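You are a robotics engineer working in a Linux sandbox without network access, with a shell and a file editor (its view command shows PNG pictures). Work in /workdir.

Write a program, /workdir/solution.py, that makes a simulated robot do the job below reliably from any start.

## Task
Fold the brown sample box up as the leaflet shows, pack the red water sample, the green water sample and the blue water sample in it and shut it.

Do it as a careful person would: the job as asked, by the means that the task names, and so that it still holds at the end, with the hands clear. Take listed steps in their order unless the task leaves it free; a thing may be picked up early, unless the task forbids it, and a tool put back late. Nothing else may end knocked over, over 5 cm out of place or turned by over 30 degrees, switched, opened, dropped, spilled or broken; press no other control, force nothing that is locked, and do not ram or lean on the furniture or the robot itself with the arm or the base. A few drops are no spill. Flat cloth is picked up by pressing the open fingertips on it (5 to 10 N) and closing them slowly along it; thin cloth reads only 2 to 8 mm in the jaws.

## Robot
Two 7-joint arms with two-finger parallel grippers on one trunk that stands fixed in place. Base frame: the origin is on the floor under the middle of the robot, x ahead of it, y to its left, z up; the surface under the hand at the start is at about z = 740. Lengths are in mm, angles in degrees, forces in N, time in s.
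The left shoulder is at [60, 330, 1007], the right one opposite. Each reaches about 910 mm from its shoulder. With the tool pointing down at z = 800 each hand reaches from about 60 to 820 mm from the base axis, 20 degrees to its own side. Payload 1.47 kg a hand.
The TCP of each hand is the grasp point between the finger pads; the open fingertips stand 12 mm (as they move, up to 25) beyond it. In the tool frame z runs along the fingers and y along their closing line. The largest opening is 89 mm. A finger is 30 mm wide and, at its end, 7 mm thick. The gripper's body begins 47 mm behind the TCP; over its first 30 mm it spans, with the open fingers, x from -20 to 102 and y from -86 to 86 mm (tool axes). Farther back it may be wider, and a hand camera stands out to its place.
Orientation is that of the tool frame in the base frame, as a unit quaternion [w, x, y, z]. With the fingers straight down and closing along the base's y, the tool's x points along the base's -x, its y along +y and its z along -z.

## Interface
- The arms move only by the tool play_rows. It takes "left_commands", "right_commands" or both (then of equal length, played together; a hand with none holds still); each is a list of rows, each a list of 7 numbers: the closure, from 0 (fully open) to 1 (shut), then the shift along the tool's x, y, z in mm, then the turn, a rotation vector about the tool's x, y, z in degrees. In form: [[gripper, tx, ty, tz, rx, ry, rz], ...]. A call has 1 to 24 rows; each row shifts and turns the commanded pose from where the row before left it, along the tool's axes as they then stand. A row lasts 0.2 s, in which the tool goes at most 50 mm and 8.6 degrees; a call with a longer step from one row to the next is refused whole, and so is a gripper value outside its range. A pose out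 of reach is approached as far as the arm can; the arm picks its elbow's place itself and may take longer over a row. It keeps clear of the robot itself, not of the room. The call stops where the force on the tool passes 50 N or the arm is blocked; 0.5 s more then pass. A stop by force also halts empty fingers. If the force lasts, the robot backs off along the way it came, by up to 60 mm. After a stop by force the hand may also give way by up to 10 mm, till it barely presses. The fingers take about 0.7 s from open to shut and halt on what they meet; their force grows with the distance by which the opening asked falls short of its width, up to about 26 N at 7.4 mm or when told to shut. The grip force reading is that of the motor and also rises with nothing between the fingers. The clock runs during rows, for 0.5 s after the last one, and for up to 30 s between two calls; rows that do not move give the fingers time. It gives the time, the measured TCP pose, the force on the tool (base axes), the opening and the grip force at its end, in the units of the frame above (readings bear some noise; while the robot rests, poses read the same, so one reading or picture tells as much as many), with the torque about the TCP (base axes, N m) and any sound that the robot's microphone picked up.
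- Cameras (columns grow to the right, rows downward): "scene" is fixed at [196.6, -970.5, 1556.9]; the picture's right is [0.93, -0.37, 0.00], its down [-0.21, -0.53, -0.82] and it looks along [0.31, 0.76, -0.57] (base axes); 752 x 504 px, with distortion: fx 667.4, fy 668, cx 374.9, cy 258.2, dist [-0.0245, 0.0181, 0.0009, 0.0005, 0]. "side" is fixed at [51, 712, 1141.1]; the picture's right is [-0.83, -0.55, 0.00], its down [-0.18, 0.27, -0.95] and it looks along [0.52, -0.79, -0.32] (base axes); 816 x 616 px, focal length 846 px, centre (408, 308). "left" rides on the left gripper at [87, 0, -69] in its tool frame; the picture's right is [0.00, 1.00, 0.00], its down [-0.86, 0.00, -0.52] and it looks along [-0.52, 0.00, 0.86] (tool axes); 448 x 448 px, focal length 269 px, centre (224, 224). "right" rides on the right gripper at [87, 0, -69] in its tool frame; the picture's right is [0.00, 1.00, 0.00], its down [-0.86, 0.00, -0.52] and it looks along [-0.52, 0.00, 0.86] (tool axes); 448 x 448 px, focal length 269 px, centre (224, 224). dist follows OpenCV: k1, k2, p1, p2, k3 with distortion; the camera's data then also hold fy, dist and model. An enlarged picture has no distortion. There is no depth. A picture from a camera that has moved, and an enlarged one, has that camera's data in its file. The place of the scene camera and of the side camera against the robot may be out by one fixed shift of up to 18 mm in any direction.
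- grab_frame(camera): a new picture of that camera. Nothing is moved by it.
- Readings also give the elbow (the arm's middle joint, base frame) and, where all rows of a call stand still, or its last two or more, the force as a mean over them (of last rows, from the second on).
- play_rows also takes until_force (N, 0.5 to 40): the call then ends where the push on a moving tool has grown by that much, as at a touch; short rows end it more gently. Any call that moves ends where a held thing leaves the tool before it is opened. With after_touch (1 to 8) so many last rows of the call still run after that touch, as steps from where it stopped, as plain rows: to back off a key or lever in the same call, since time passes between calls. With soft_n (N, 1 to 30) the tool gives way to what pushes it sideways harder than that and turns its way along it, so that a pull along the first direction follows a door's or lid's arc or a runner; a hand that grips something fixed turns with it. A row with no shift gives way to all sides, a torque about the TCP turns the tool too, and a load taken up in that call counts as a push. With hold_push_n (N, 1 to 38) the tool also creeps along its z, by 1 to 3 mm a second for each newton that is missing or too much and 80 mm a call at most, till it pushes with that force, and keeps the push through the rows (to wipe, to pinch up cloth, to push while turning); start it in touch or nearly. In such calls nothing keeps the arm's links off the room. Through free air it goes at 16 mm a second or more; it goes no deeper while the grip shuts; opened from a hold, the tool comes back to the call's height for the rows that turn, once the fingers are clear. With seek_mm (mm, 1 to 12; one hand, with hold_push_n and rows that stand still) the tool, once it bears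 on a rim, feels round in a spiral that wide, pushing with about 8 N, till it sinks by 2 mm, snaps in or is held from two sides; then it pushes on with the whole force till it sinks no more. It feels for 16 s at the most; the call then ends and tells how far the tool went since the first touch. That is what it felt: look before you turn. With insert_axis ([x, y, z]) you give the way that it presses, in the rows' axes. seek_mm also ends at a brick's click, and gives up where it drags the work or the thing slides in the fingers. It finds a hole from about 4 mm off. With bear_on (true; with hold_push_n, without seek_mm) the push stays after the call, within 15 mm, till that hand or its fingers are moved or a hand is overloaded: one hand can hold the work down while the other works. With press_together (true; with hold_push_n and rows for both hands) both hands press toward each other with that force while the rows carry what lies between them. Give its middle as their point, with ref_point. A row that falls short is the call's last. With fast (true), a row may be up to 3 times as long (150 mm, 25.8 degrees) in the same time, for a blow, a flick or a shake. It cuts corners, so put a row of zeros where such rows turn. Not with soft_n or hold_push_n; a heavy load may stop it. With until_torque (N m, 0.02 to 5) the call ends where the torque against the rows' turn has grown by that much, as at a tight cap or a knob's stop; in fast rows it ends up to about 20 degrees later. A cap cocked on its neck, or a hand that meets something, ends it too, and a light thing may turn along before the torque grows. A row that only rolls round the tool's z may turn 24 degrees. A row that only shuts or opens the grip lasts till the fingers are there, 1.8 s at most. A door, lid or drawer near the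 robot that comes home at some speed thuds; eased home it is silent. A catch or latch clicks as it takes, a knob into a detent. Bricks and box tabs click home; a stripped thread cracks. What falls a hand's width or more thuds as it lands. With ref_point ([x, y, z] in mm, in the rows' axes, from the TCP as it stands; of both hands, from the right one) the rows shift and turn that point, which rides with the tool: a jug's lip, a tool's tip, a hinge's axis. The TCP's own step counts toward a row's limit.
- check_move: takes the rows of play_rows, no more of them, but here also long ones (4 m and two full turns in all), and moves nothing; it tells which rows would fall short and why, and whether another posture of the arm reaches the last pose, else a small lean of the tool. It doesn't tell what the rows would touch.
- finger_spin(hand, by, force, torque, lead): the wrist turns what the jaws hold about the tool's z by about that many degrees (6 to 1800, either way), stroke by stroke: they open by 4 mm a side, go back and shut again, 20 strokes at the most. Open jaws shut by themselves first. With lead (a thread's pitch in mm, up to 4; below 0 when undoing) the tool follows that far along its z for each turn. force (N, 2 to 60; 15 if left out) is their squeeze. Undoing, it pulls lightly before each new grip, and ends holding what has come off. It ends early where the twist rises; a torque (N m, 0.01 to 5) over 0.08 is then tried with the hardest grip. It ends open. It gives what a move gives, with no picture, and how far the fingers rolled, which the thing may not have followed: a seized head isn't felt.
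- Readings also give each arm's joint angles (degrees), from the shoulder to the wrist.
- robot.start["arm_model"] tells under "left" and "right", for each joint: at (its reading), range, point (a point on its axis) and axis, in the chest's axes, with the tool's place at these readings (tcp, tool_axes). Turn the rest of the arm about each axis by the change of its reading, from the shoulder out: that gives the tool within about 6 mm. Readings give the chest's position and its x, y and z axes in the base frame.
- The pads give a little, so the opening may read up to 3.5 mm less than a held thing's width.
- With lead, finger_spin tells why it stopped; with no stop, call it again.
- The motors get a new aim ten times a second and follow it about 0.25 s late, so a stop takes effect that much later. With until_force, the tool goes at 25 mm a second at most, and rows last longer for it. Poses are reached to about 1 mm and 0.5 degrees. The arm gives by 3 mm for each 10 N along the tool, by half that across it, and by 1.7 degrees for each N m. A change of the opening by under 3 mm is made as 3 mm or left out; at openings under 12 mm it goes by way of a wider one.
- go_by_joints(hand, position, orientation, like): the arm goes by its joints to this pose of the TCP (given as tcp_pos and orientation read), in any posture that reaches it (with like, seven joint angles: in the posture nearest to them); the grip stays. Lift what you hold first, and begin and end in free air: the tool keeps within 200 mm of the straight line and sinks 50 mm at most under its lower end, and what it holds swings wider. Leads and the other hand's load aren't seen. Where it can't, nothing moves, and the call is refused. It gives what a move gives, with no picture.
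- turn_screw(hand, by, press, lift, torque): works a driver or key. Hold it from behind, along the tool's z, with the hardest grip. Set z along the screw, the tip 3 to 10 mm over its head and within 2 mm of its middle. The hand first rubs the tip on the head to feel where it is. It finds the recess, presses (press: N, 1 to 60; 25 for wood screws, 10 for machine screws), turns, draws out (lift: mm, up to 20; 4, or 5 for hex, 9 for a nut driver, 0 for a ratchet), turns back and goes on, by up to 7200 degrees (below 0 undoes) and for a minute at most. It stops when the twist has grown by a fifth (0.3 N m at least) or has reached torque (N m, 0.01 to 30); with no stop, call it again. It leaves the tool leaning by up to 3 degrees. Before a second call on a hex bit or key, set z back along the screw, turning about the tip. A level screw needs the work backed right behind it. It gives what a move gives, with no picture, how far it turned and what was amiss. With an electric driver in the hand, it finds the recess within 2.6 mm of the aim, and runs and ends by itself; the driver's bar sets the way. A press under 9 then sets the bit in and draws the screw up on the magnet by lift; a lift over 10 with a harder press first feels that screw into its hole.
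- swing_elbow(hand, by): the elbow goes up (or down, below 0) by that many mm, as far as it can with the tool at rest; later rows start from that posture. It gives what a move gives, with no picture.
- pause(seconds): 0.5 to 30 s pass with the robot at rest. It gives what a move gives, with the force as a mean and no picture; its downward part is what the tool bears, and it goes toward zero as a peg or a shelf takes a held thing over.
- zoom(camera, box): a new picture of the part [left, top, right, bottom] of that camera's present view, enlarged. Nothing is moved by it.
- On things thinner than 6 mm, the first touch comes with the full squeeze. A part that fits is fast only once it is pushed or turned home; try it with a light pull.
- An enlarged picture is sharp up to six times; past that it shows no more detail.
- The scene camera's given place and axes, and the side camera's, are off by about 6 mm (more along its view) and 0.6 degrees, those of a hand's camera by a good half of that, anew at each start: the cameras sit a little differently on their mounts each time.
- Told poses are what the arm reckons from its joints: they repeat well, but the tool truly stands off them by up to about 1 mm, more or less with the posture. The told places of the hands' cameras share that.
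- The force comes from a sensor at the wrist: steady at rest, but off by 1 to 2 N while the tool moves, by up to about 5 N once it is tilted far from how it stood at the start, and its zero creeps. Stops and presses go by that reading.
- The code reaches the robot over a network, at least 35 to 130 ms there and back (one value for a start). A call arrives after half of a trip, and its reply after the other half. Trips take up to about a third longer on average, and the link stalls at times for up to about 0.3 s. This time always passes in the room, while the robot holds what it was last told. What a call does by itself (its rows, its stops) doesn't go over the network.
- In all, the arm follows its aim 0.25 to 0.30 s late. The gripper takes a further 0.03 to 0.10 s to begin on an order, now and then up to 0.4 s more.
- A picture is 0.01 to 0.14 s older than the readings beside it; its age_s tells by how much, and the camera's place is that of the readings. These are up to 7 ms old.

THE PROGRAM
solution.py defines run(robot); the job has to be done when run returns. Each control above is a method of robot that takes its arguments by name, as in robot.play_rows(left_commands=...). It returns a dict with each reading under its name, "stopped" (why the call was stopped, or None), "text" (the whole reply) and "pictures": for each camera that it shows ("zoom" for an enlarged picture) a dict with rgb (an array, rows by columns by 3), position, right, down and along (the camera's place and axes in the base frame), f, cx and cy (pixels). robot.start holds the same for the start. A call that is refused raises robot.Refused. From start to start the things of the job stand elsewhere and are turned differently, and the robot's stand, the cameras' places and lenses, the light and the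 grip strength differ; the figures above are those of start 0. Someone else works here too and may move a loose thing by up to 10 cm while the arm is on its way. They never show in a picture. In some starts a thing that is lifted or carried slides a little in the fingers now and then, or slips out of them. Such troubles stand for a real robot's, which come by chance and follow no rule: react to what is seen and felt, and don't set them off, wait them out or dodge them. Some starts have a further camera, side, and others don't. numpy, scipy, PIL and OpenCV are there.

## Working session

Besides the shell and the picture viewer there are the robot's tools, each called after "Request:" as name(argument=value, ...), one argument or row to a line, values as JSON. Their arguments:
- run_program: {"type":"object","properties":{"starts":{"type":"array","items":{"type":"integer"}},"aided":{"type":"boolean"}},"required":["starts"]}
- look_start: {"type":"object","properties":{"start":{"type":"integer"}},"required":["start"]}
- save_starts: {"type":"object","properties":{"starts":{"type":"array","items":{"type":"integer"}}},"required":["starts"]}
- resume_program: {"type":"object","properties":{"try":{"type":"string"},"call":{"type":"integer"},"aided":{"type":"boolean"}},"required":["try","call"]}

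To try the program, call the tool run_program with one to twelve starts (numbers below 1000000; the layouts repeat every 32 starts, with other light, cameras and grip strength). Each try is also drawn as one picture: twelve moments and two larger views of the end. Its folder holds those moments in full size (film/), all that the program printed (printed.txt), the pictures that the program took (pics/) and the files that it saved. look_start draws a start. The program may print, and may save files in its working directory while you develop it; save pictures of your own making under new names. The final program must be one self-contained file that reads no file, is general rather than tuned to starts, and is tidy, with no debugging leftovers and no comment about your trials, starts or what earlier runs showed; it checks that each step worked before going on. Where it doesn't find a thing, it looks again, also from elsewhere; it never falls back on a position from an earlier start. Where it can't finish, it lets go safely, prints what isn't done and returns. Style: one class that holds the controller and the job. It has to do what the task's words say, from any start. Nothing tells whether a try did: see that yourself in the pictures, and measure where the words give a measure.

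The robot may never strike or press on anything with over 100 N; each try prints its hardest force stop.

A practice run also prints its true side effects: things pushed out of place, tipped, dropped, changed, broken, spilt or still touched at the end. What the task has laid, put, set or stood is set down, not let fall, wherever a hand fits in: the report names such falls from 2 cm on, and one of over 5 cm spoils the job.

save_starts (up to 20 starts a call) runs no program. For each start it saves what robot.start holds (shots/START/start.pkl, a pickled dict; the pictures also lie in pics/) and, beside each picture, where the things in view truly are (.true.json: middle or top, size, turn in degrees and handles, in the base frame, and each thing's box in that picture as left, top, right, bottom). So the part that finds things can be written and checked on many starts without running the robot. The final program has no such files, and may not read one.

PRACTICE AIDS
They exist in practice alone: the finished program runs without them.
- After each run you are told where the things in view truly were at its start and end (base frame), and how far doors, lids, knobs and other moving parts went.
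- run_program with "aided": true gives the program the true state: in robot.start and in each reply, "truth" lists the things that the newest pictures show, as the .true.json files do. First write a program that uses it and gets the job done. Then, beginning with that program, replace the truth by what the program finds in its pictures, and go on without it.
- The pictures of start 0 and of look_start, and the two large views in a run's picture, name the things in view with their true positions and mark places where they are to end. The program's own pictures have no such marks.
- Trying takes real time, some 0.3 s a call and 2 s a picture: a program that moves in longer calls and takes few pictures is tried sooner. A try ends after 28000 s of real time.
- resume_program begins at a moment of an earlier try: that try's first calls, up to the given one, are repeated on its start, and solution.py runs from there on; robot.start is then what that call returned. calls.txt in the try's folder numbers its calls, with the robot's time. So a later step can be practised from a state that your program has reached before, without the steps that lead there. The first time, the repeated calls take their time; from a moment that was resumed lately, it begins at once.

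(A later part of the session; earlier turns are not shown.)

Request:
run_program(
  starts=[36,45,46,32,48,49,50,51,52,53],
  aided=true,
)

```text
start 36: the program ran to its end; ended at 1234 s after 704 calls; force stops 0; side effects: none; picture: runs/057_start36/film.png
truly, at the start (base frame, mm): brown sample box middle [615.0, 80.0, 741.0], turned -142.0 degrees; red water sample middle [669.0, -204.0, 754.0], turned -5.0 degrees; brown sample box inside top [616.0, 78.0, 743.0], turned -142.0 degrees; green water sample middle [430.0, 25.0, 754.0], turned -92.0 degrees; blue water sample middle [716.0, 217.0, 754.0], turned 115.0 degrees; brown sample box inner wall middle [529.0, 187.0, 741.0], turned to 0.0 degrees (shut 90.0, open 0.0); brown sample box wall top middle [544.0, 168.0, 741.0], turned to -0.0 degrees (shut 90.0, open 0.0); brown sample box front wall middle [560.0, 149.0, 741.0], turned to -0.0 degrees (shut 90.0, open 0.0); brown sample box left front ear middle [639.0, 215.0, 741.0], turned to -0.0 degrees (shut 90.0, open 0.0); brown sample box right front ear middle [478.0, 86.0, 741.0], turned to -0.0 degrees (shut 90.0, open 0.0); brown sample box left side middle [696.0, 144.0, 741.0], turned to 0.0 degrees (shut 90.0, open 0.0); brown sample box right side middle [534.0, 15.0, 741.0], turned to 0.0 degrees (shut 90.0, open 0.0); brown sample box back wall middle [670.0, 11.0, 741.0], turned to -0.0 degrees (shut 90.0, open 0.0); brown sample box right back ear middle [589.0, -53.0, 741.0], turned to 0.0 degrees (shut 90.0, open 0.0); brown sample box left back ear middle [750.0, 75.0, 741.0], turned to 0.0 degrees (shut 90.0, open 0.0); brown sample box right lid wing middle [650.0, -114.0, 741.0], turned to 0.0 degrees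 (shut 90.0, open 0.0)
truly, at the end (base frame, mm): brown sample box middle [634.0, -76.0, 741.0], turned 29.0 degrees; red water sample middle [594.0, -93.0, 757.0], turned -53.0 degrees; brown sample box inside top [633.0, -75.0, 743.0], turned 29.0 degrees; green water sample middle [639.0, -75.0, 757.0], turned 121.0 degrees; blue water sample middle [673.0, -52.0, 757.0], turned 118.0 degrees
truly, parts that move: brown sample box inner wall turns from 90 (shut) to 0 (open) degrees: 0 at the start, 0 to 143.9 on the way, 101.1 at the end; brown sample box wall top turns from 90 (shut) to 0 (open) degrees: -0 at the start, -0 to 80.6 on the way, 77.7 at the end; brown sample box front wall turns from 90 (shut) to 0 (open) degrees: -0 at the start, -0.3 to 92.7 on the way, 89.5 at the end; brown sample box left front ear turns from 90 (shut) to 0 (open) degrees: -0 at the start, -27.9 to 159.5 on the way, 89.6 at the end; brown sample box right front ear turns from 90 (shut) to 0 (open) degrees: -0 at the start, -52 to 162.7 on the way, 89.6 at the end; brown sample box left side turns from 90 (shut) to 0 (open) degrees: 0 at the start, 0 to 146.3 on the way, 90.4 at the end; brown sample box right side turns from 90 (shut) to 0 (open) degrees: 0 at the start, -0.1 to 152.5 on the way, 91 at the end; brown sample box back wall turns from 90 (shut) to 0 (open) degrees: -0 at the start, -0.6 to 90.6 on the way, 51.6 at the end
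While trying to fold the front wall: there is no table beside the edge of the card.
While trying to fold the front wall: there is no table beside the edge of the card.
Stopped: could not fold the lid. Not done: folding the lid.

start 45: the program ran to its end; ended at 812 s after 454 calls; force stops 4, the hardest at 80 N; side effects: none; picture: runs/057_start45/film.png
truly, at the start (base frame, mm): brown sample box middle [519.0, -51.0, 741.0], turned -146.0 degrees; red water sample middle [371.0, -173.0, 754.0], turned -65.0 degrees; brown sample box inside top [520.0, -52.0, 743.0], turned -146.0 degrees; green water sample middle [306.0, -104.0, 754.0], turned 60.0 degrees; blue water sample middle [696.0, 22.0, 754.0], turned 1.0 degrees; brown sample box left front ear middle [554.0, 82.0, 741.0], turned to -0.0 degrees (shut 90.0, open 0.0); brown sample box inner wall middle [442.0, 63.0, 741.0], turned to -0.0 degrees (shut 90.0, open 0.0); brown sample box wall top middle [456.0, 43.0, 741.0], turned to -0.0 degrees (shut 90.0, open 0.0); brown sample box front wall middle [470.0, 22.0, 741.0], turned to -0.0 degrees (shut 90.0, open 0.0); brown sample box left side middle [605.0, 7.0, 741.0], turned to 0.0 degrees (shut 90.0, open 0.0); brown sample box right front ear middle [383.0, -34.0, 741.0], turned to -0.0 degrees (shut 90.0, open 0.0); brown sample box right lid wing middle [540.0, -247.0, 741.0], turned to 0.0 degrees (shut 90.0, open 0.0); brown sample box right back ear middle [483.0, -181.0, 741.0], turned to 0.0 degrees (shut 90.0, open 0.0); brown sample box right side middle [434.0, -109.0, 741.0], turned to 0.0 degrees (shut 90.0, open 0.0); brown sample box left back ear middle [654.0, -66.0, 741.0], turned to 0.0 degrees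 (shut 90.0, open 0.0); brown sample box back wall middle [569.0, -124.0, 741.0], turned to -0.0 degrees (shut 90.0, open 0.0)
truly, at the end (base frame, mm): brown sample box middle [561.0, -57.0, 741.0], turned 150.0 degrees; red water sample middle [599.0, -84.0, 757.0], turned -119.0 degrees; brown sample box inside top [560.0, -58.0, 743.0], turned 150.0 degrees; green water sample middle [561.0, -60.0, 757.0], turned -120.0 degrees; blue water sample middle [520.0, -36.0, 757.0], turned -120.0 degrees; brown sample box back wall middle [527.0, -115.0, 763.0], turned to 87.2 degrees (shut 90.0, open 0.0); brown sample box right back ear middle [480.0, -82.0, 763.0], turned to 89.4 degrees (shut 90.0, open 0.0)
truly, parts that move: brown sample box left front ear turns from 90 (shut) to 0 (open) degrees: -0 at the start, -27.9 to 158.3 on the way, 89.5 at the end; brown sample box inner wall turns from 90 (shut) to 0 (open) degrees: -0 at the start, -0 to 146 on the way, 99.7 at the end; brown sample box wall top turns from 90 (shut) to 0 (open) degrees: -0 at the start, -0 to 81 on the way, 79.2 at the end; brown sample box front wall turns from 90 (shut) to 0 (open) degrees: -0 at the start, -0.1 to 91.8 on the way, 89.4 at the end; brown sample box left side turns from 90 (shut) to 0 (open) degrees: 0 at the start, 0 to 146.5 on the way, 89.5 at the end; brown sample box right front ear turns from 90 (shut) to 0 (open) degrees: -0 at the start, -60.4 to 164.3 on the way, 89.6 at the end; brown sample box right lid wing turns from 90 (shut) to 0 (open) degrees: 0 at the start, 0 to 158.6 on the way, 93.7 at the end; brown sample box right back ear turns from 90 (shut) to 0 (open) degrees: 0 at the start, -60.4 to 164.4 on the way, 89.4 at the end
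While trying to fold the wall top: stopped in row 4 (left hand): the force on the tool passed its limit at 58 N (the readings are from after the stop) (hand on the other arm); the commanded pose is now the measured one.
The box is folded, packed and shut.

start 46: the program ran to its end; ended at 757 s after 440 calls; force stops 0; side effects: none; picture: runs/057_start46/film.png
truly, at the start (base frame, mm): brown sample box middle [572.0, 9.0, 741.0], turned -131.0 degrees; red water sample middle [447.0, -160.0, 754.0], turned -77.0 degrees; brown sample box inside top [573.0, 7.0, 743.0], turned -131.0 degrees; green water sample middle [583.0, -257.0, 754.0], turned 167.0 degrees; blue water sample middle [669.0, 179.0, 754.0], turned 86.0 degrees; brown sample box inner wall middle [468.0, 99.0, 741.0], turned to -0.0 degrees (shut 90.0, open 0.0); brown sample box wall top middle [486.0, 83.0, 741.0], turned to -0.0 degrees (shut 90.0, open 0.0); brown sample box right back ear middle [570.0, -127.0, 741.0], turned to 0.0 degrees (shut 90.0, open 0.0); brown sample box right lid wing middle [641.0, -176.0, 741.0], turned to 0.0 degrees (shut 90.0, open 0.0); brown sample box front wall middle [505.0, 67.0, 741.0], turned to -0.0 degrees (shut 90.0, open 0.0); brown sample box left front ear middle [571.0, 146.0, 741.0], turned to -0.0 degrees (shut 90.0, open 0.0); brown sample box right side middle [504.0, -69.0, 741.0], turned to 0.0 degrees (shut 90.0, open 0.0); brown sample box right front ear middle [436.0, -10.0, 741.0], turned to -0.0 degrees (shut 90.0, open 0.0); brown sample box left side middle [639.0, 86.0, 741.0], turned to 0.0 degrees (shut 90.0, open 0.0); brown sample box lid middle [700.0, -104.0, 741.0], turned to -0.0 degrees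 (shut 90.0, open 0.0); brown sample box back wall middle [638.0, -50.0, 741.0], turned to -0.0 degrees (shut 90.0, open 0.0)
truly, at the end (base frame, mm): brown sample box middle [626.0, 1.0, 741.0], turned 150.0 degrees; red water sample middle [664.0, -26.0, 757.0], turned 60.0 degrees; brown sample box inside top [625.0, -1.0, 743.0], turned 150.0 degrees; green water sample middle [623.0, -5.0, 757.0], turned 60.0 degrees; blue water sample middle [589.0, 17.0, 757.0], turned -120.0 degrees
truly, parts that move: brown sample box inner wall turns from 90 (shut) to 0 (open) degrees: -0 at the start, -0 to 143.9 on the way, 92.1 at the end; brown sample box wall top turns from 90 (shut) to 0 (open) degrees: -0 at the start, -0 to 89.8 on the way, 87 at the end; brown sample box right back ear turns from 90 (shut) to 0 (open) degrees: 0 at the start, -60.3 to 160.3 on the way, 89.4 at the end; brown sample box right lid wing turns from 90 (shut) to 0 (open) degrees: 0 at the start, 0 to 157 on the way, 89.7 at the end; brown sample box front wall turns from 90 (shut) to 0 (open) degrees: -0 at the start, -0.1 to 91.5 on the way, 89.3 at the end; brown sample box left front ear turns from 90 (shut) to 0 (open) degrees: -0 at the start, -31.3 to 163.9 on the way, 89.5 at the end; brown sample box right side turns from 90 (shut) to 0 (open) degrees: 0 at the start, 0 to 154.9 on the way, 89.6 at the end; brown sample box right front ear turns from 90 (shut) to 0 (open) degrees: -0 at the start, -60.3 to 161.3 on the way, 89.5 at the end
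The box is folded, packed and shut.

start 32: the program ran to its end; ended at 802 s after 462 calls; force stops 0; side effects: none; picture: runs/057_start32/film.png
truly, at the start (base frame, mm): brown sample box middle [572.0, -10.0, 741.0], turned 75.0 degrees; red water sample middle [366.0, -174.0, 754.0], turned -80.0 degrees; brown sample box inside top [570.0, -9.0, 743.0], turned 75.0 degrees; green water sample middle [629.0, -211.0, 754.0], turned 148.0 degrees; blue water sample middle [462.0, 234.0, 754.0], turned 169.0 degrees; brown sample box left side middle [545.0, -109.0, 741.0], turned to 0.0 degrees (shut 90.0, open 0.0); brown sample box left back ear middle [461.0, -86.0, 741.0], turned to 0.0 degrees (shut 90.0, open 0.0); brown sample box left front ear middle [632.0, -133.0, 741.0], turned to -0.0 degrees (shut 90.0, open 0.0); brown sample box right lid wing middle [428.0, 126.0, 741.0], turned to 0.0 degrees (shut 90.0, open 0.0); brown sample box lid flap middle [331.0, 56.0, 741.0], turned to 0.0 degrees (shut 90.0, open 0.0); brown sample box lid middle [407.0, 35.0, 741.0], turned to -0.0 degrees (shut 90.0, open 0.0); brown sample box left lid wing middle [380.0, -54.0, 741.0], turned to 0.0 degrees (shut 90.0, open 0.0); brown sample box right back ear middle [514.0, 113.0, 741.0], turned to 0.0 degrees (shut 90.0, open 0.0); brown sample box back wall middle [487.0, 13.0, 741.0], turned to -0.0 degrees (shut 90.0, open 0.0); brown sample box front wall middle [657.0, -33.0, 741.0], turned to -0.0 degrees (shut 90.0, open 0.0); brown sample box wall top middle [681.0, -39.0, 741.0], turned to -0.0 degrees (shut 90.0, open 0.0)
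truly, at the end (base frame, mm): brown sample box middle [479.0, -66.0, 741.0], turned 8.0 degrees; red water sample middle [434.0, -72.0, 757.0], turned 99.0 degrees; brown sample box inside top [479.0, -64.0, 743.0], turned 8.0 degrees; green water sample middle [477.0, -63.0, 757.0], turned 100.0 degrees; blue water sample middle [523.0, -54.0, 757.0], turned 98.0 degrees; brown sample box left front ear middle [434.0, -136.0, 763.0], turned to 89.6 degrees (shut 90.0, open 0.0); brown sample box wall top middle [488.0, -128.0, 785.0], turned to 77.6 degrees (shut 90.0, open 0.0); brown sample box front wall middle [488.0, -132.0, 763.0], turned to 89.5 degrees (shut 90.0, open 0.0); brown sample box inner wall middle [487.0, -125.0, 765.0], turned to 101.3 degrees (shut 90.0, open 0.0); brown sample box lid flap middle [487.0, -120.0, 763.0], turned to 85.1 degrees (shut 90.0, open 0.0); brown sample box left side middle [398.0, -77.0, 763.0], turned to 89.5 degrees (shut 90.0, open 0.0); brown sample box left lid wing middle [403.0, -72.0, 766.0], turned to 95.3 degrees (shut 90.0, open 0.0); brown sample box right front ear middle [542.0, -120.0, 763.0], turned to 89.6 degrees (shut 90.0, open 0.0)
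truly, parts that move: brown sample box left side turns from 90 (shut) to 0 (open) degrees: 0 at the start, 0 to 154.1 on the way, 89.5 at the end; brown sample box left back ear turns from 90 (shut) to 0 (open) degrees: 0 at the start, -57.5 to 161.5 on the way, 90 at the end; brown sample box left front ear turns from 90 (shut) to 0 (open) degrees: -0 at the start, -57.5 to 164.9 on the way, 89.6 at the end; brown sample box right lid wing turns from 90 (shut) to 0 (open) degrees: 0 at the start, 0 to 164.1 on the way, 90.7 at the end; brown sample box lid flap turns from 90 (shut) to 0 (open) degrees: 0 at the start, 0 to 109.2 on the way, 85.1 at the end; brown sample box lid turns from 90 (shut) to 0 (open) degrees: -0 at the start, -0.3 to 94.6 on the way, 94.6 at the end; brown sample box left lid wing turns from 90 (shut) to 0 (open) degrees: 0 at the start, 0 to 161.4 on the way, 95.3 at the end; brown sample box right back ear turns from 90 (shut) to 0 (open) degrees: 0 at the start, -27.1 to 164.6 on the way, 90.1 at the end
The box is folded, packed and shut.

start 48: the program ran to its end; ended at 689 s after 397 calls; force stops 0; side effects: none; picture: runs/057_start48/film.png
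truly, at the start (base frame, mm): brown sample box middle [426.0, 36.0, 741.0], turned -78.0 degrees; red water sample middle [373.0, -172.0, 754.0], turned 147.0 degrees; brown sample box inside top [428.0, 36.0, 743.0], turned -78.0 degrees; green water sample middle [590.0, -173.0, 754.0], turned 108.0 degrees; blue water sample middle [371.0, 242.0, 754.0], turned -145.0 degrees; brown sample box right side middle [448.0, -65.0, 741.0], turned to 0.0 degrees (shut 90.0, open 0.0); brown sample box left side middle [405.0, 137.0, 741.0], turned to 0.0 degrees (shut 90.0, open 0.0); brown sample box left back ear middle [491.0, 154.0, 741.0], turned to 0.0 degrees (shut 90.0, open 0.0); brown sample box right front ear middle [359.0, -84.0, 741.0], turned to -0.0 degrees (shut 90.0, open 0.0); brown sample box right back ear middle [533.0, -47.0, 741.0], turned to 0.0 degrees (shut 90.0, open 0.0); brown sample box back wall middle [513.0, 54.0, 741.0], turned to -0.0 degrees (shut 90.0, open 0.0); brown sample box left front ear middle [317.0, 118.0, 741.0], turned to -0.0 degrees (shut 90.0, open 0.0); brown sample box left lid wing middle [578.0, 162.0, 741.0], turned to 0.0 degrees (shut 90.0, open 0.0); brown sample box front wall middle [340.0, 17.0, 741.0], turned to -0.0 degrees (shut 90.0, open 0.0); brown sample box lid middle [594.0, 71.0, 741.0], turned to -0.0 degrees (shut 90.0, open 0.0); brown sample box wall top middle [316.0, 12.0, 741.0], turned to -0.0 degrees (shut 90.0, open 0.0)
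truly, at the end (base frame, mm): brown sample box middle [378.0, 29.0, 741.0], turned -60.0 degrees; red water sample middle [358.0, 71.0, 757.0], turned -149.0 degrees; brown sample box inside top [380.0, 30.0, 743.0], turned -60.0 degrees; green water sample middle [383.0, 33.0, 757.0], turned -150.0 degrees; blue water sample middle [407.0, -8.0, 757.0], turned 31.0 degrees; brown sample box left side middle [337.0, 100.0, 763.0], turned to 89.8 degrees (shut 90.0, open 0.0); brown sample box left lid wing middle [345.0, 97.0, 765.0], turned to 94.7 degrees (shut 90.0, open 0.0); brown sample box left back ear middle [404.0, 111.0, 763.0], turned to 89.3 degrees (shut 90.0, open 0.0); brown sample box left front ear middle [296.0, 44.0, 763.0], turned to 89.5 degrees (shut 90.0, open 0.0); brown sample box right front ear middle [351.0, -49.0, 762.0], turned to 89.6 degrees (shut 90.0, open 0.0); brown sample box back wall middle [437.0, 63.0, 763.0], turned to 87.3 degrees (shut 90.0, open 0.0); brown sample box lid middle [384.0, 33.0, 781.0], turned to 95.8 degrees (shut 90.0, open 0.0)
truly, parts that move: brown sample box right side turns from 90 (shut) to 0 (open) degrees: 0 at the start, 0 to 154.5 on the way, 91.1 at the end; brown sample box left side turns from 90 (shut) to 0 (open) degrees: 0 at the start, 0 to 156.2 on the way, 89.8 at the end; brown sample box left back ear turns from 90 (shut) to 0 (open) degrees: 0 at the start, -64.4 to 160.7 on the way, 89.3 at the end; brown sample box right front ear turns from 90 (shut) to 0 (open) degrees: -0 at the start, -58.9 to 165.4 on the way, 89.6 at the end; brown sample box right back ear turns from 90 (shut) to 0 (open) degrees: 0 at the start, -58.9 to 157 on the way, 89.4 at the end; brown sample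 box back wall turns from 90 (shut) to 0 (open) degrees: -0 at the start, -1.2 to 90.6 on the way, 87.3 at the end; brown sample box left front ear turns from 90 (shut) to 0 (open) degrees: -0 at the start, -64.5 to 172 on the way, 89.5 at the end; brown sample box left lid wing turns from 90 (shut) to 0 (open) degrees: 0 at the start, 0 to 160.4 on the way, 94.7 at the end
The box is folded, packed and shut.

start 49: the program ran to its end; ended at 841 s after 461 calls; force stops 0; side effects: none; picture: runs/057_start49/film.png
truly, at the start (base frame, mm): brown sample box middle [472.0, -43.0, 741.0], turned 98.0 degrees; red water sample middle [361.0, -226.0, 754.0], turned 26.0 degrees; brown sample box inside top [471.0, -43.0, 743.0], turned 98.0 degrees; green water sample middle [562.0, -226.0, 754.0], turned -136.0 degrees; blue water sample middle [439.0, 195.0, 754.0], turned 120.0 degrees; brown sample box left front ear middle [576.0, -132.0, 741.0], turned to -0.0 degrees (shut 90.0, open 0.0); brown sample box left side middle [487.0, -145.0, 741.0], turned to 0.0 degrees (shut 90.0, open 0.0); brown sample box right side middle [458.0, 60.0, 741.0], turned to 0.0 degrees (shut 90.0, open 0.0); brown sample box right back ear middle [371.0, 47.0, 741.0], turned to 0.0 degrees (shut 90.0, open 0.0); brown sample box left back ear middle [400.0, -157.0, 741.0], turned to 0.0 degrees (shut 90.0, open 0.0); brown sample box right front ear middle [547.0, 72.0, 741.0], turned to -0.0 degrees (shut 90.0, open 0.0); brown sample box right lid wing middle [287.0, 25.0, 741.0], turned to 0.0 degrees (shut 90.0, open 0.0); brown sample box back wall middle [385.0, -55.0, 741.0], turned to -0.0 degrees (shut 90.0, open 0.0); brown sample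 box front wall middle [560.0, -30.0, 741.0], turned to -0.0 degrees (shut 90.0, open 0.0); brown sample box left lid wing middle [313.0, -159.0, 741.0], turned to 0.0 degrees (shut 90.0, open 0.0); brown sample box wall top middle [584.0, -27.0, 741.0], turned to -0.0 degrees (shut 90.0, open 0.0)
truly, at the end (base frame, mm): brown sample box middle [484.0, -15.0, 741.0], turned 153.0 degrees; red water sample middle [524.0, -43.0, 757.0], turned -117.0 degrees; brown sample box inside top [483.0, -16.0, 743.0], turned 153.0 degrees; green water sample middle [485.0, -21.0, 757.0], turned -117.0 degrees; blue water sample middle [443.0, 3.0, 757.0], turned -118.0 degrees; brown sample box back wall middle [453.0, -75.0, 763.0], turned to 87.3 degrees (shut 90.0, open 0.0); brown sample box left back ear middle [506.0, -97.0, 763.0], turned to 89.8 degrees (shut 90.0, open 0.0)
truly, parts that move: brown sample box left front ear turns from 90 (shut) to 0 (open) degrees: -0 at the start, -58.6 to 163.5 on the way, 89.5 at the end; brown sample box left side turns from 90 (shut) to 0 (open) degrees: 0 at the start, 0 to 154.4 on the way, 89.5 at the end; brown sample box right side turns from 90 (shut) to 0 (open) degrees: 0 at the start, 0 to 153.9 on the way, 89.5 at the end; brown sample box right back ear turns from 90 (shut) to 0 (open) degrees: 0 at the start, -57.1 to 160.6 on the way, 89.8 at the end; brown sample box left back ear turns from 90 (shut) to 0 (open) degrees: 0 at the start, -58.5 to 158.9 on the way, 89.8 at the end; brown sample box right front ear turns from 90 (shut) to 0 (open) degrees: -0 at the start, -57.1 to 162.3 on the way, 89.5 at the end; brown sample box right lid wing turns from 90 (shut) to 0 (open) degrees: 0 at the start,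 0 to 157.5 on the way, 93 at the end; brown sample box back wall turns from 90 (shut) to 0 (open) degrees: -0 at the start, -0.9 to 90.6 on the way, 87.3 at the end
The box is folded, packed and shut.

start 50: the program ran to its end; ended at 553 s after 303 calls; force stops 0; side effects: none; picture: runs/057_start50/film.png
truly, at the start (base frame, mm): brown sample box middle [518.0, 33.0, 741.0], turned -120.0 degrees; red water sample middle [424.0, -94.0, 754.0], turned 17.0 degrees; brown sample box inside top [519.0, 33.0, 743.0], turned -120.0 degrees; green water sample middle [508.0, -194.0, 754.0], turned 1.0 degrees; blue water sample middle [645.0, 224.0, 754.0], turned -80.0 degrees; brown sample box left front ear middle [490.0, 168.0, 741.0], turned to -0.0 degrees (shut 90.0, open 0.0); brown sample box inner wall middle [398.0, 102.0, 741.0], turned to -0.0 degrees (shut 90.0, open 0.0); brown sample box wall top middle [419.0, 90.0, 741.0], turned to -0.0 degrees (shut 90.0, open 0.0); brown sample box front wall middle [441.0, 77.0, 741.0], turned to -0.0 degrees (shut 90.0, open 0.0); brown sample box right side middle [466.0, -56.0, 741.0], turned to 0.0 degrees (shut 90.0, open 0.0); brown sample box right back ear middle [542.0, -100.0, 741.0], turned to 0.0 degrees (shut 90.0, open 0.0); brown sample box left side middle [569.0, 123.0, 741.0], turned to 0.0 degrees (shut 90.0, open 0.0); brown sample box right front ear middle [388.0, -11.0, 741.0], turned to -0.0 degrees (shut 90.0, open 0.0); brown sample box right lid wing middle [622.0, -134.0, 741.0], turned to 0.0 degrees (shut 90.0, open 0.0); brown sample box back wall middle [594.0, -11.0, 741.0], turned to -0.0 degrees (shut 90.0, open 0.0); brown sample box left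 back ear middle [645.0, 79.0, 741.0], turned to 0.0 degrees (shut 90.0, open 0.0)
truly, at the end (base frame, mm): brown sample box middle [540.0, 42.0, 742.0], turned -122.0 degrees; red water sample middle [721.0, 320.0, 754.0], turned -1.0 degrees; brown sample box inside top [542.0, 41.0, 743.0], turned -122.0 degrees; green water sample middle [508.0, -194.0, 754.0], turned 1.0 degrees; blue water sample middle [645.0, 224.0, 754.0], turned -80.0 degrees; brown sample box inner wall middle [424.0, 116.0, 742.0], turned to 0.0 degrees (shut 90.0, open 0.0); brown sample box wall top middle [445.0, 103.0, 742.0], turned to 0.0 degrees (shut 90.0, open 0.0); brown sample box left front ear middle [517.0, 124.0, 765.0], turned to 89.2 degrees (shut 90.0, open 0.0); brown sample box front wall middle [466.0, 89.0, 742.0], turned to 0.2 degrees (shut 90.0, open 0.0)
truly, parts that move: brown sample box left front ear turns from 90 (shut) to 0 (open) degrees: -0 at the start, -60.2 to 158.9 on the way, 89.2 at the end; brown sample box inner wall turns from 90 (shut) to 0 (open) degrees: -0 at the start, -0 to -0 on the way, 0 at the end; brown sample box wall top turns from 90 (shut) to 0 (open) degrees: -0 at the start, -0 to -0 on the way, 0 at the end; brown sample box front wall turns from 90 (shut) to 0 (open) degrees: -0 at the start, -0 to 0.7 on the way, 0.2 at the end; brown sample box right side turns from 90 (shut) to 0 (open) degrees: 0 at the start, 0 to 153.6 on the way, 74.2 at the end; brown sample box right back ear turns from 90 (shut) to 0 (open) degrees: 0 at the start, -56 to 159 on the way, 88.7 at the end; brown sample box left side turns from 90 (shut) to 0 (open) degrees: 0 at the start, 0 to 154.9 on the way, 84.5 at the end; brown sample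 box right front ear turns from 90 (shut) to 0 (open) degrees: -0 at the start, -56 to 172 on the way, 97.8 at the end
While trying to slide the box: the green sample cannot be seen from close by.
While trying to fold the inner wall: the green sample cannot be seen from close by.
While trying to fold the inner wall: the green sample cannot be seen from close by.
While trying to fold the inner wall: the green sample cannot be seen from close by.
While trying to fold the inner wall: the green sample cannot be seen from close by.
Stopped: could not fold the inner wall. Not done: folding the inner wall, folding the front wall, folding the wall top, folding the left wing, folding the right wing, folding the flap, folding the back wall, folding the lid, packing the red sample, packing the green sample, packing the blue sample.

start 51: the program ran to its end; ended at 900 s after 519 calls; force stops 0; side effects: none; picture: runs/057_start51/film.png
truly, at the start (base frame, mm): brown sample box middle [518.0, -35.0, 741.0], turned -157.0 degrees; red water sample middle [333.0, -132.0, 754.0], turned 128.0 degrees; brown sample box inside top [518.0, -37.0, 743.0], turned -157.0 degrees; green water sample middle [437.0, -193.0, 754.0], turned 153.0 degrees; blue water sample middle [724.0, 107.0, 754.0], turned 19.0 degrees; brown sample box right lid wing middle [500.0, -232.0, 741.0], turned to 0.0 degrees (shut 90.0, open 0.0); brown sample box right back ear middle [457.0, -156.0, 741.0], turned to 0.0 degrees (shut 90.0, open 0.0); brown sample box inner wall middle [464.0, 91.0, 741.0], turned to 0.0 degrees (shut 90.0, open 0.0); brown sample box wall top middle [473.0, 69.0, 741.0], turned to -0.0 degrees (shut 90.0, open 0.0); brown sample box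 front wall middle [483.0, 46.0, 741.0], turned to -0.0 degrees (shut 90.0, open 0.0); brown sample box lid middle [585.0, -193.0, 741.0], turned to -0.0 degrees (shut 90.0, open 0.0); brown sample box back wall middle [552.0, -116.0, 741.0], turned to -0.0 degrees (shut 90.0, open 0.0); brown sample box right side middle [423.0, -76.0, 741.0], turned to 0.0 degrees (shut 90.0, open 0.0); brown sample box right front ear middle [387.0, 7.0, 741.0], turned to -0.0 degrees (shut 90.0, open 0.0); brown sample box left front ear middle [577.0, 88.0, 741.0], turned to -0.0 degrees (shut 90.0, open 0.0); brown sample box lid flap middle [616.0, -265.0, 741.0], turned to 0.0 degrees (shut 90.0, open 0.0)
truly, at the end (base frame, mm): brown sample box middle [476.0, 1.0, 741.0], turned 150.0 degrees; red water sample middle [516.0, -26.0, 757.0], turned -119.0 degrees; brown sample box inside top [475.0, 0.0, 743.0], turned 150.0 degrees; green water sample middle [476.0, -4.0, 757.0], turned -120.0 degrees; blue water sample middle [434.0, 21.0, 757.0], turned -119.0 degrees; brown sample box right front ear middle [460.0, 83.0, 763.0], turned to 89.6 degrees (shut 90.0, open 0.0)
truly, parts that move: brown sample box right lid wing turns from 90 (shut) to 0 (open) degrees: 0 at the start, 0 to 159.4 on the way, 94 at the end; brown sample box right back ear turns from 90 (shut) to 0 (open) degrees: 0 at the start, -64.3 to 167.8 on the way, 89.3 at the end; brown sample box inner wall turns from 90 (shut) to 0 (open) degrees: 0 at the start, 0 to 146 on the way, 100.6 at the end; brown sample box wall top turns from 90 (shut) to 0 (open) degrees: -0 at the start, -0 to 80.8 on the way, 78.3 at the end; brown sample box front wall turns from 90 (shut) to 0 (open) degrees: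 -0 at the start, -0.2 to 91.4 on the way, 89.5 at the end; brown sample box lid turns from 90 (shut) to 0 (open) degrees: -0 at the start, -0.4 to 95 on the way, 95 at the end; brown sample box back wall turns from 90 (shut) to 0 (open) degrees: -0 at the start, -1.3 to 90.6 on the way, 87.2 at the end; brown sample box right side turns from 90 (shut) to 0 (open) degrees: 0 at the start, 0 to 156.2 on the way, 89.6 at the end
While trying to fold the right wing: a hand does not get to its place.
While trying to fold the right wing: a hand does not get to its place.
The box is folded, packed and shut.

start 52: the program ran to its end; ended at 734 s after 426 calls; force stops 1, the hardest at 50 N; side effects: none; picture: runs/057_start52/film.png
truly, at the start (base frame, mm): brown sample box middle [551.0, -201.0, 741.0], turned 47.0 degrees; red water sample middle [307.0, -109.0, 755.0], turned 62.0 degrees; brown sample box inside top [549.0, -199.0, 743.0], turned 47.0 degrees; green water sample middle [408.0, -286.0, 754.0], turned -34.0 degrees; blue water sample middle [751.0, -49.0, 754.0], turned 56.0 degrees; brown sample box right lid wing middle [487.0, -14.0, 742.0], turned to 0.0 degrees (shut 90.0, open 0.0); brown sample box right back ear middle [557.0, -66.0, 741.0], turned to 0.0 degrees (shut 90.0, open 0.0); brown sample box lid middle [426.0, -83.0, 742.0], turned to -0.0 degrees (shut 90.0, open 0.0); brown sample box back wall middle [486.0, -140.0, 742.0], turned to 0.0 degrees (shut 90.0, open 0.0); brown sample box lid flap middle [368.0, -30.0, 741.0], turned to 0.0 degrees (shut 90.0, open 0.0); brown sample box right side middle [621.0, -125.0, 741.0], turned to -0.0 degrees (shut 90.0, open 0.0); brown sample box left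 lid wing middle [360.0, -149.0, 742.0], turned to 0.0 degrees (shut 90.0, open 0.0); brown sample box left back ear middle [416.0, -216.0, 742.0], turned to 0.0 degrees (shut 90.0, open 0.0); brown sample box left side middle [480.0, -276.0, 741.0], turned to 0.0 degrees (shut 90.0, open 0.0); brown sample box right front ear middle [687.0, -187.0, 741.0], turned to -0.0 degrees (shut 90.0, open 0.0); brown sample box left front ear middle [546.0, -337.0, 741.0], turned to 0.0 degrees (shut 90.0, open 0.0)
truly, at the end (base frame, mm): brown sample box middle [503.0, -212.0, 741.0], turned 0.0 degrees; red water sample middle [457.0, -211.0, 757.0], turned 91.0 degrees; brown sample box inside top [503.0, -211.0, 743.0], turned 0.0 degrees; green water sample middle [502.0, -208.0, 757.0], turned 89.0 degrees; blue water sample middle [549.0, -206.0, 757.0], turned 90.0 degrees; brown sample box left front ear middle [449.0, -276.0, 763.0], turned to 89.6 degrees (shut 90.0, open 0.0); brown sample box wall top middle [503.0, -276.0, 785.0], turned to 76.9 degrees (shut 90.0, open 0.0); brown sample box left side middle [421.0, -213.0, 763.0], turned to 89.7 degrees (shut 90.0, open 0.0); brown sample box left lid wing middle [426.0, -208.0, 765.0], turned to 89.8 degrees (shut 90.0, open 0.0); brown sample box front wall middle [503.0, -279.0, 763.0], turned to 89.5 degrees (shut 90.0, open 0.0); brown sample box inner wall middle [503.0, -272.0, 765.0], turned to 101.9 degrees (shut 90.0, open 0.0); brown sample box lid flap middle [503.0, -267.0, 761.0], turned to 83.8 degrees (shut 90.0, open 0.0); brown sample box lid middle [503.0, -205.0, 781.0], turned to 95.8 degrees (shut 90.0, open 0.0); brown sample box right front ear middle [558.0, -275.0, 763.0], turned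 to 89.6 degrees (shut 90.0, open 0.0); brown sample box left back ear middle [445.0, -149.0, 763.0], turned to 89.7 degrees (shut 90.0, open 0.0); brown sample box back wall middle [502.0, -145.0, 763.0], turned to 87.3 degrees (shut 90.0, open 0.0)
truly, parts that move: brown sample box right lid wing turns from 90 (shut) to 0 (open) degrees: 0 at the start, 0 to 160.6 on the way, 94.8 at the end; brown sample box right back ear turns from 90 (shut) to 0 (open) degrees: 0 at the start, -27.9 to 157.6 on the way, 89.4 at the end; brown sample box lid turns from 90 (shut) to 0 (open) degrees: -0 at the start, -0.5 to 95.8 on the way, 95.8 at the end; brown sample box back wall turns from 90 (shut) to 0 (open) degrees: 0 at the start, -1.1 to 90.6 on the way, 87.3 at the end; brown sample box lid flap turns from 90 (shut) to 0 (open) degrees: 0 at the start, -0.1 to 105 on the way, 83.8 at the end; brown sample box right side turns from 90 (shut) to 0 (open) degrees: -0 at the start, -0 to 146.4 on the way, 89.8 at the end; brown sample box left lid wing turns from 90 (shut) to 0 (open) degrees: 0 at the start, 0 to 156.7 on the way, 89.8 at the end; brown sample box left back ear turns from 90 (shut) to 0 (open) degrees: 0 at the start, -60.3 to 171.2 on the way, 89.7 at the end
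The box is folded, packed and shut.

start 53: the program ran to its end; ended at 750 s after 429 calls; force stops 0; side effects: none; picture: runs/057_start53/film.png
truly, at the start (base frame, mm): brown sample box middle [555.0, 60.0, 741.0], turned -119.0 degrees; red water sample middle [351.0, -13.0, 754.0], turned -111.0 degrees; brown sample box inside top [557.0, 59.0, 743.0], turned -119.0 degrees; green water sample middle [589.0, -156.0, 754.0], turned -164.0 degrees; blue water sample middle [773.0, 200.0, 754.0], turned 8.0 degrees; brown sample box right side middle [506.0, -31.0, 741.0], turned to 0.0 degrees (shut 90.0, open 0.0); brown sample box right front ear middle [427.0, 13.0, 741.0], turned to -0.0 degrees (shut 90.0, open 0.0); brown sample box right back ear middle [583.0, -72.0, 741.0], turned to 0.0 degrees (shut 90.0, open 0.0); brown sample box inner wall middle [435.0, 126.0, 741.0], turned to -0.0 degrees (shut 90.0, open 0.0); brown sample box wall top middle [456.0, 114.0, 741.0], turned to -0.0 degrees (shut 90.0, open 0.0); brown sample box left front ear middle [525.0, 193.0, 741.0], turned to -0.0 degrees (shut 90.0, open 0.0); brown sample box front wall middle [478.0, 102.0, 741.0], turned to -0.0 degrees (shut 90.0, open 0.0); brown sample box right lid wing middle [664.0, -105.0, 741.0], turned to 0.0 degrees (shut 90.0, open 0.0); brown sample box back wall middle [633.0, 18.0, 741.0], turned to -0.0 degrees (shut 90.0, open 0.0); brown sample box left side middle [605.0, 150.0, 741.0], turned to 0.0 degrees (shut 90.0, open 0.0); brown sample box lid middle [706.0, -22.0, 741.0], turned to -0.0 degrees (shut 90.0, open 0.0)
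truly, at the end (base frame, mm): brown sample box middle [580.0, 98.0, 741.0], turned 150.0 degrees; red water sample middle [619.0, 68.0, 757.0], turned -118.0 degrees; brown sample box inside top [579.0, 97.0, 743.0], turned 150.0 degrees; green water sample middle [578.0, 93.0, 757.0], turned -120.0 degrees; blue water sample middle [539.0, 116.0, 757.0], turned -119.0 degrees; brown sample box right side middle [509.0, 138.0, 763.0], turned to 89.6 degrees (shut 90.0, open 0.0); brown sample box right lid wing middle [511.0, 132.0, 766.0], turned to 89.9 degrees (shut 90.0, open 0.0); brown sample box right front ear middle [564.0, 180.0, 763.0], turned to 89.5 degrees (shut 90.0, open 0.0)
truly, parts that move: brown sample box right side turns from 90 (shut) to 0 (open) degrees: 0 at the start, 0 to 152.4 on the way, 89.6 at the end; brown sample box right front ear turns from 90 (shut) to 0 (open) degrees: -0 at the start, -51.6 to 155.5 on the way, 89.5 at the end; brown sample box right back ear turns from 90 (shut) to 0 (open) degrees: 0 at the start, -51.6 to 161.4 on the way, 89.6 at the end; brown sample box inner wall turns from 90 (shut) to 0 (open) degrees: -0 at the start, -0 to 145.6 on the way, 97.3 at the end; brown sample box wall top turns from 90 (shut) to 0 (open) degrees: -0 at the start, -0 to 84.4 on the way, 81.8 at the end; brown sample box left front ear turns from 90 (shut) to 0 (open) degrees: -0 at the start, -52.7 to 164.4 on the way, 89.5 at the end; brown sample box front wall turns from 90 (shut) to 0 (open) degrees: -0 at the start, -0.2 to 91.1 on the way, 89.4 at the end; brown sample box right lid wing turns from 90 (shut) to 0 (open) degrees: 0 at the start, 0 to 158.7 on the way, 89.9 at the end
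The box is folded, packed and shut.
```

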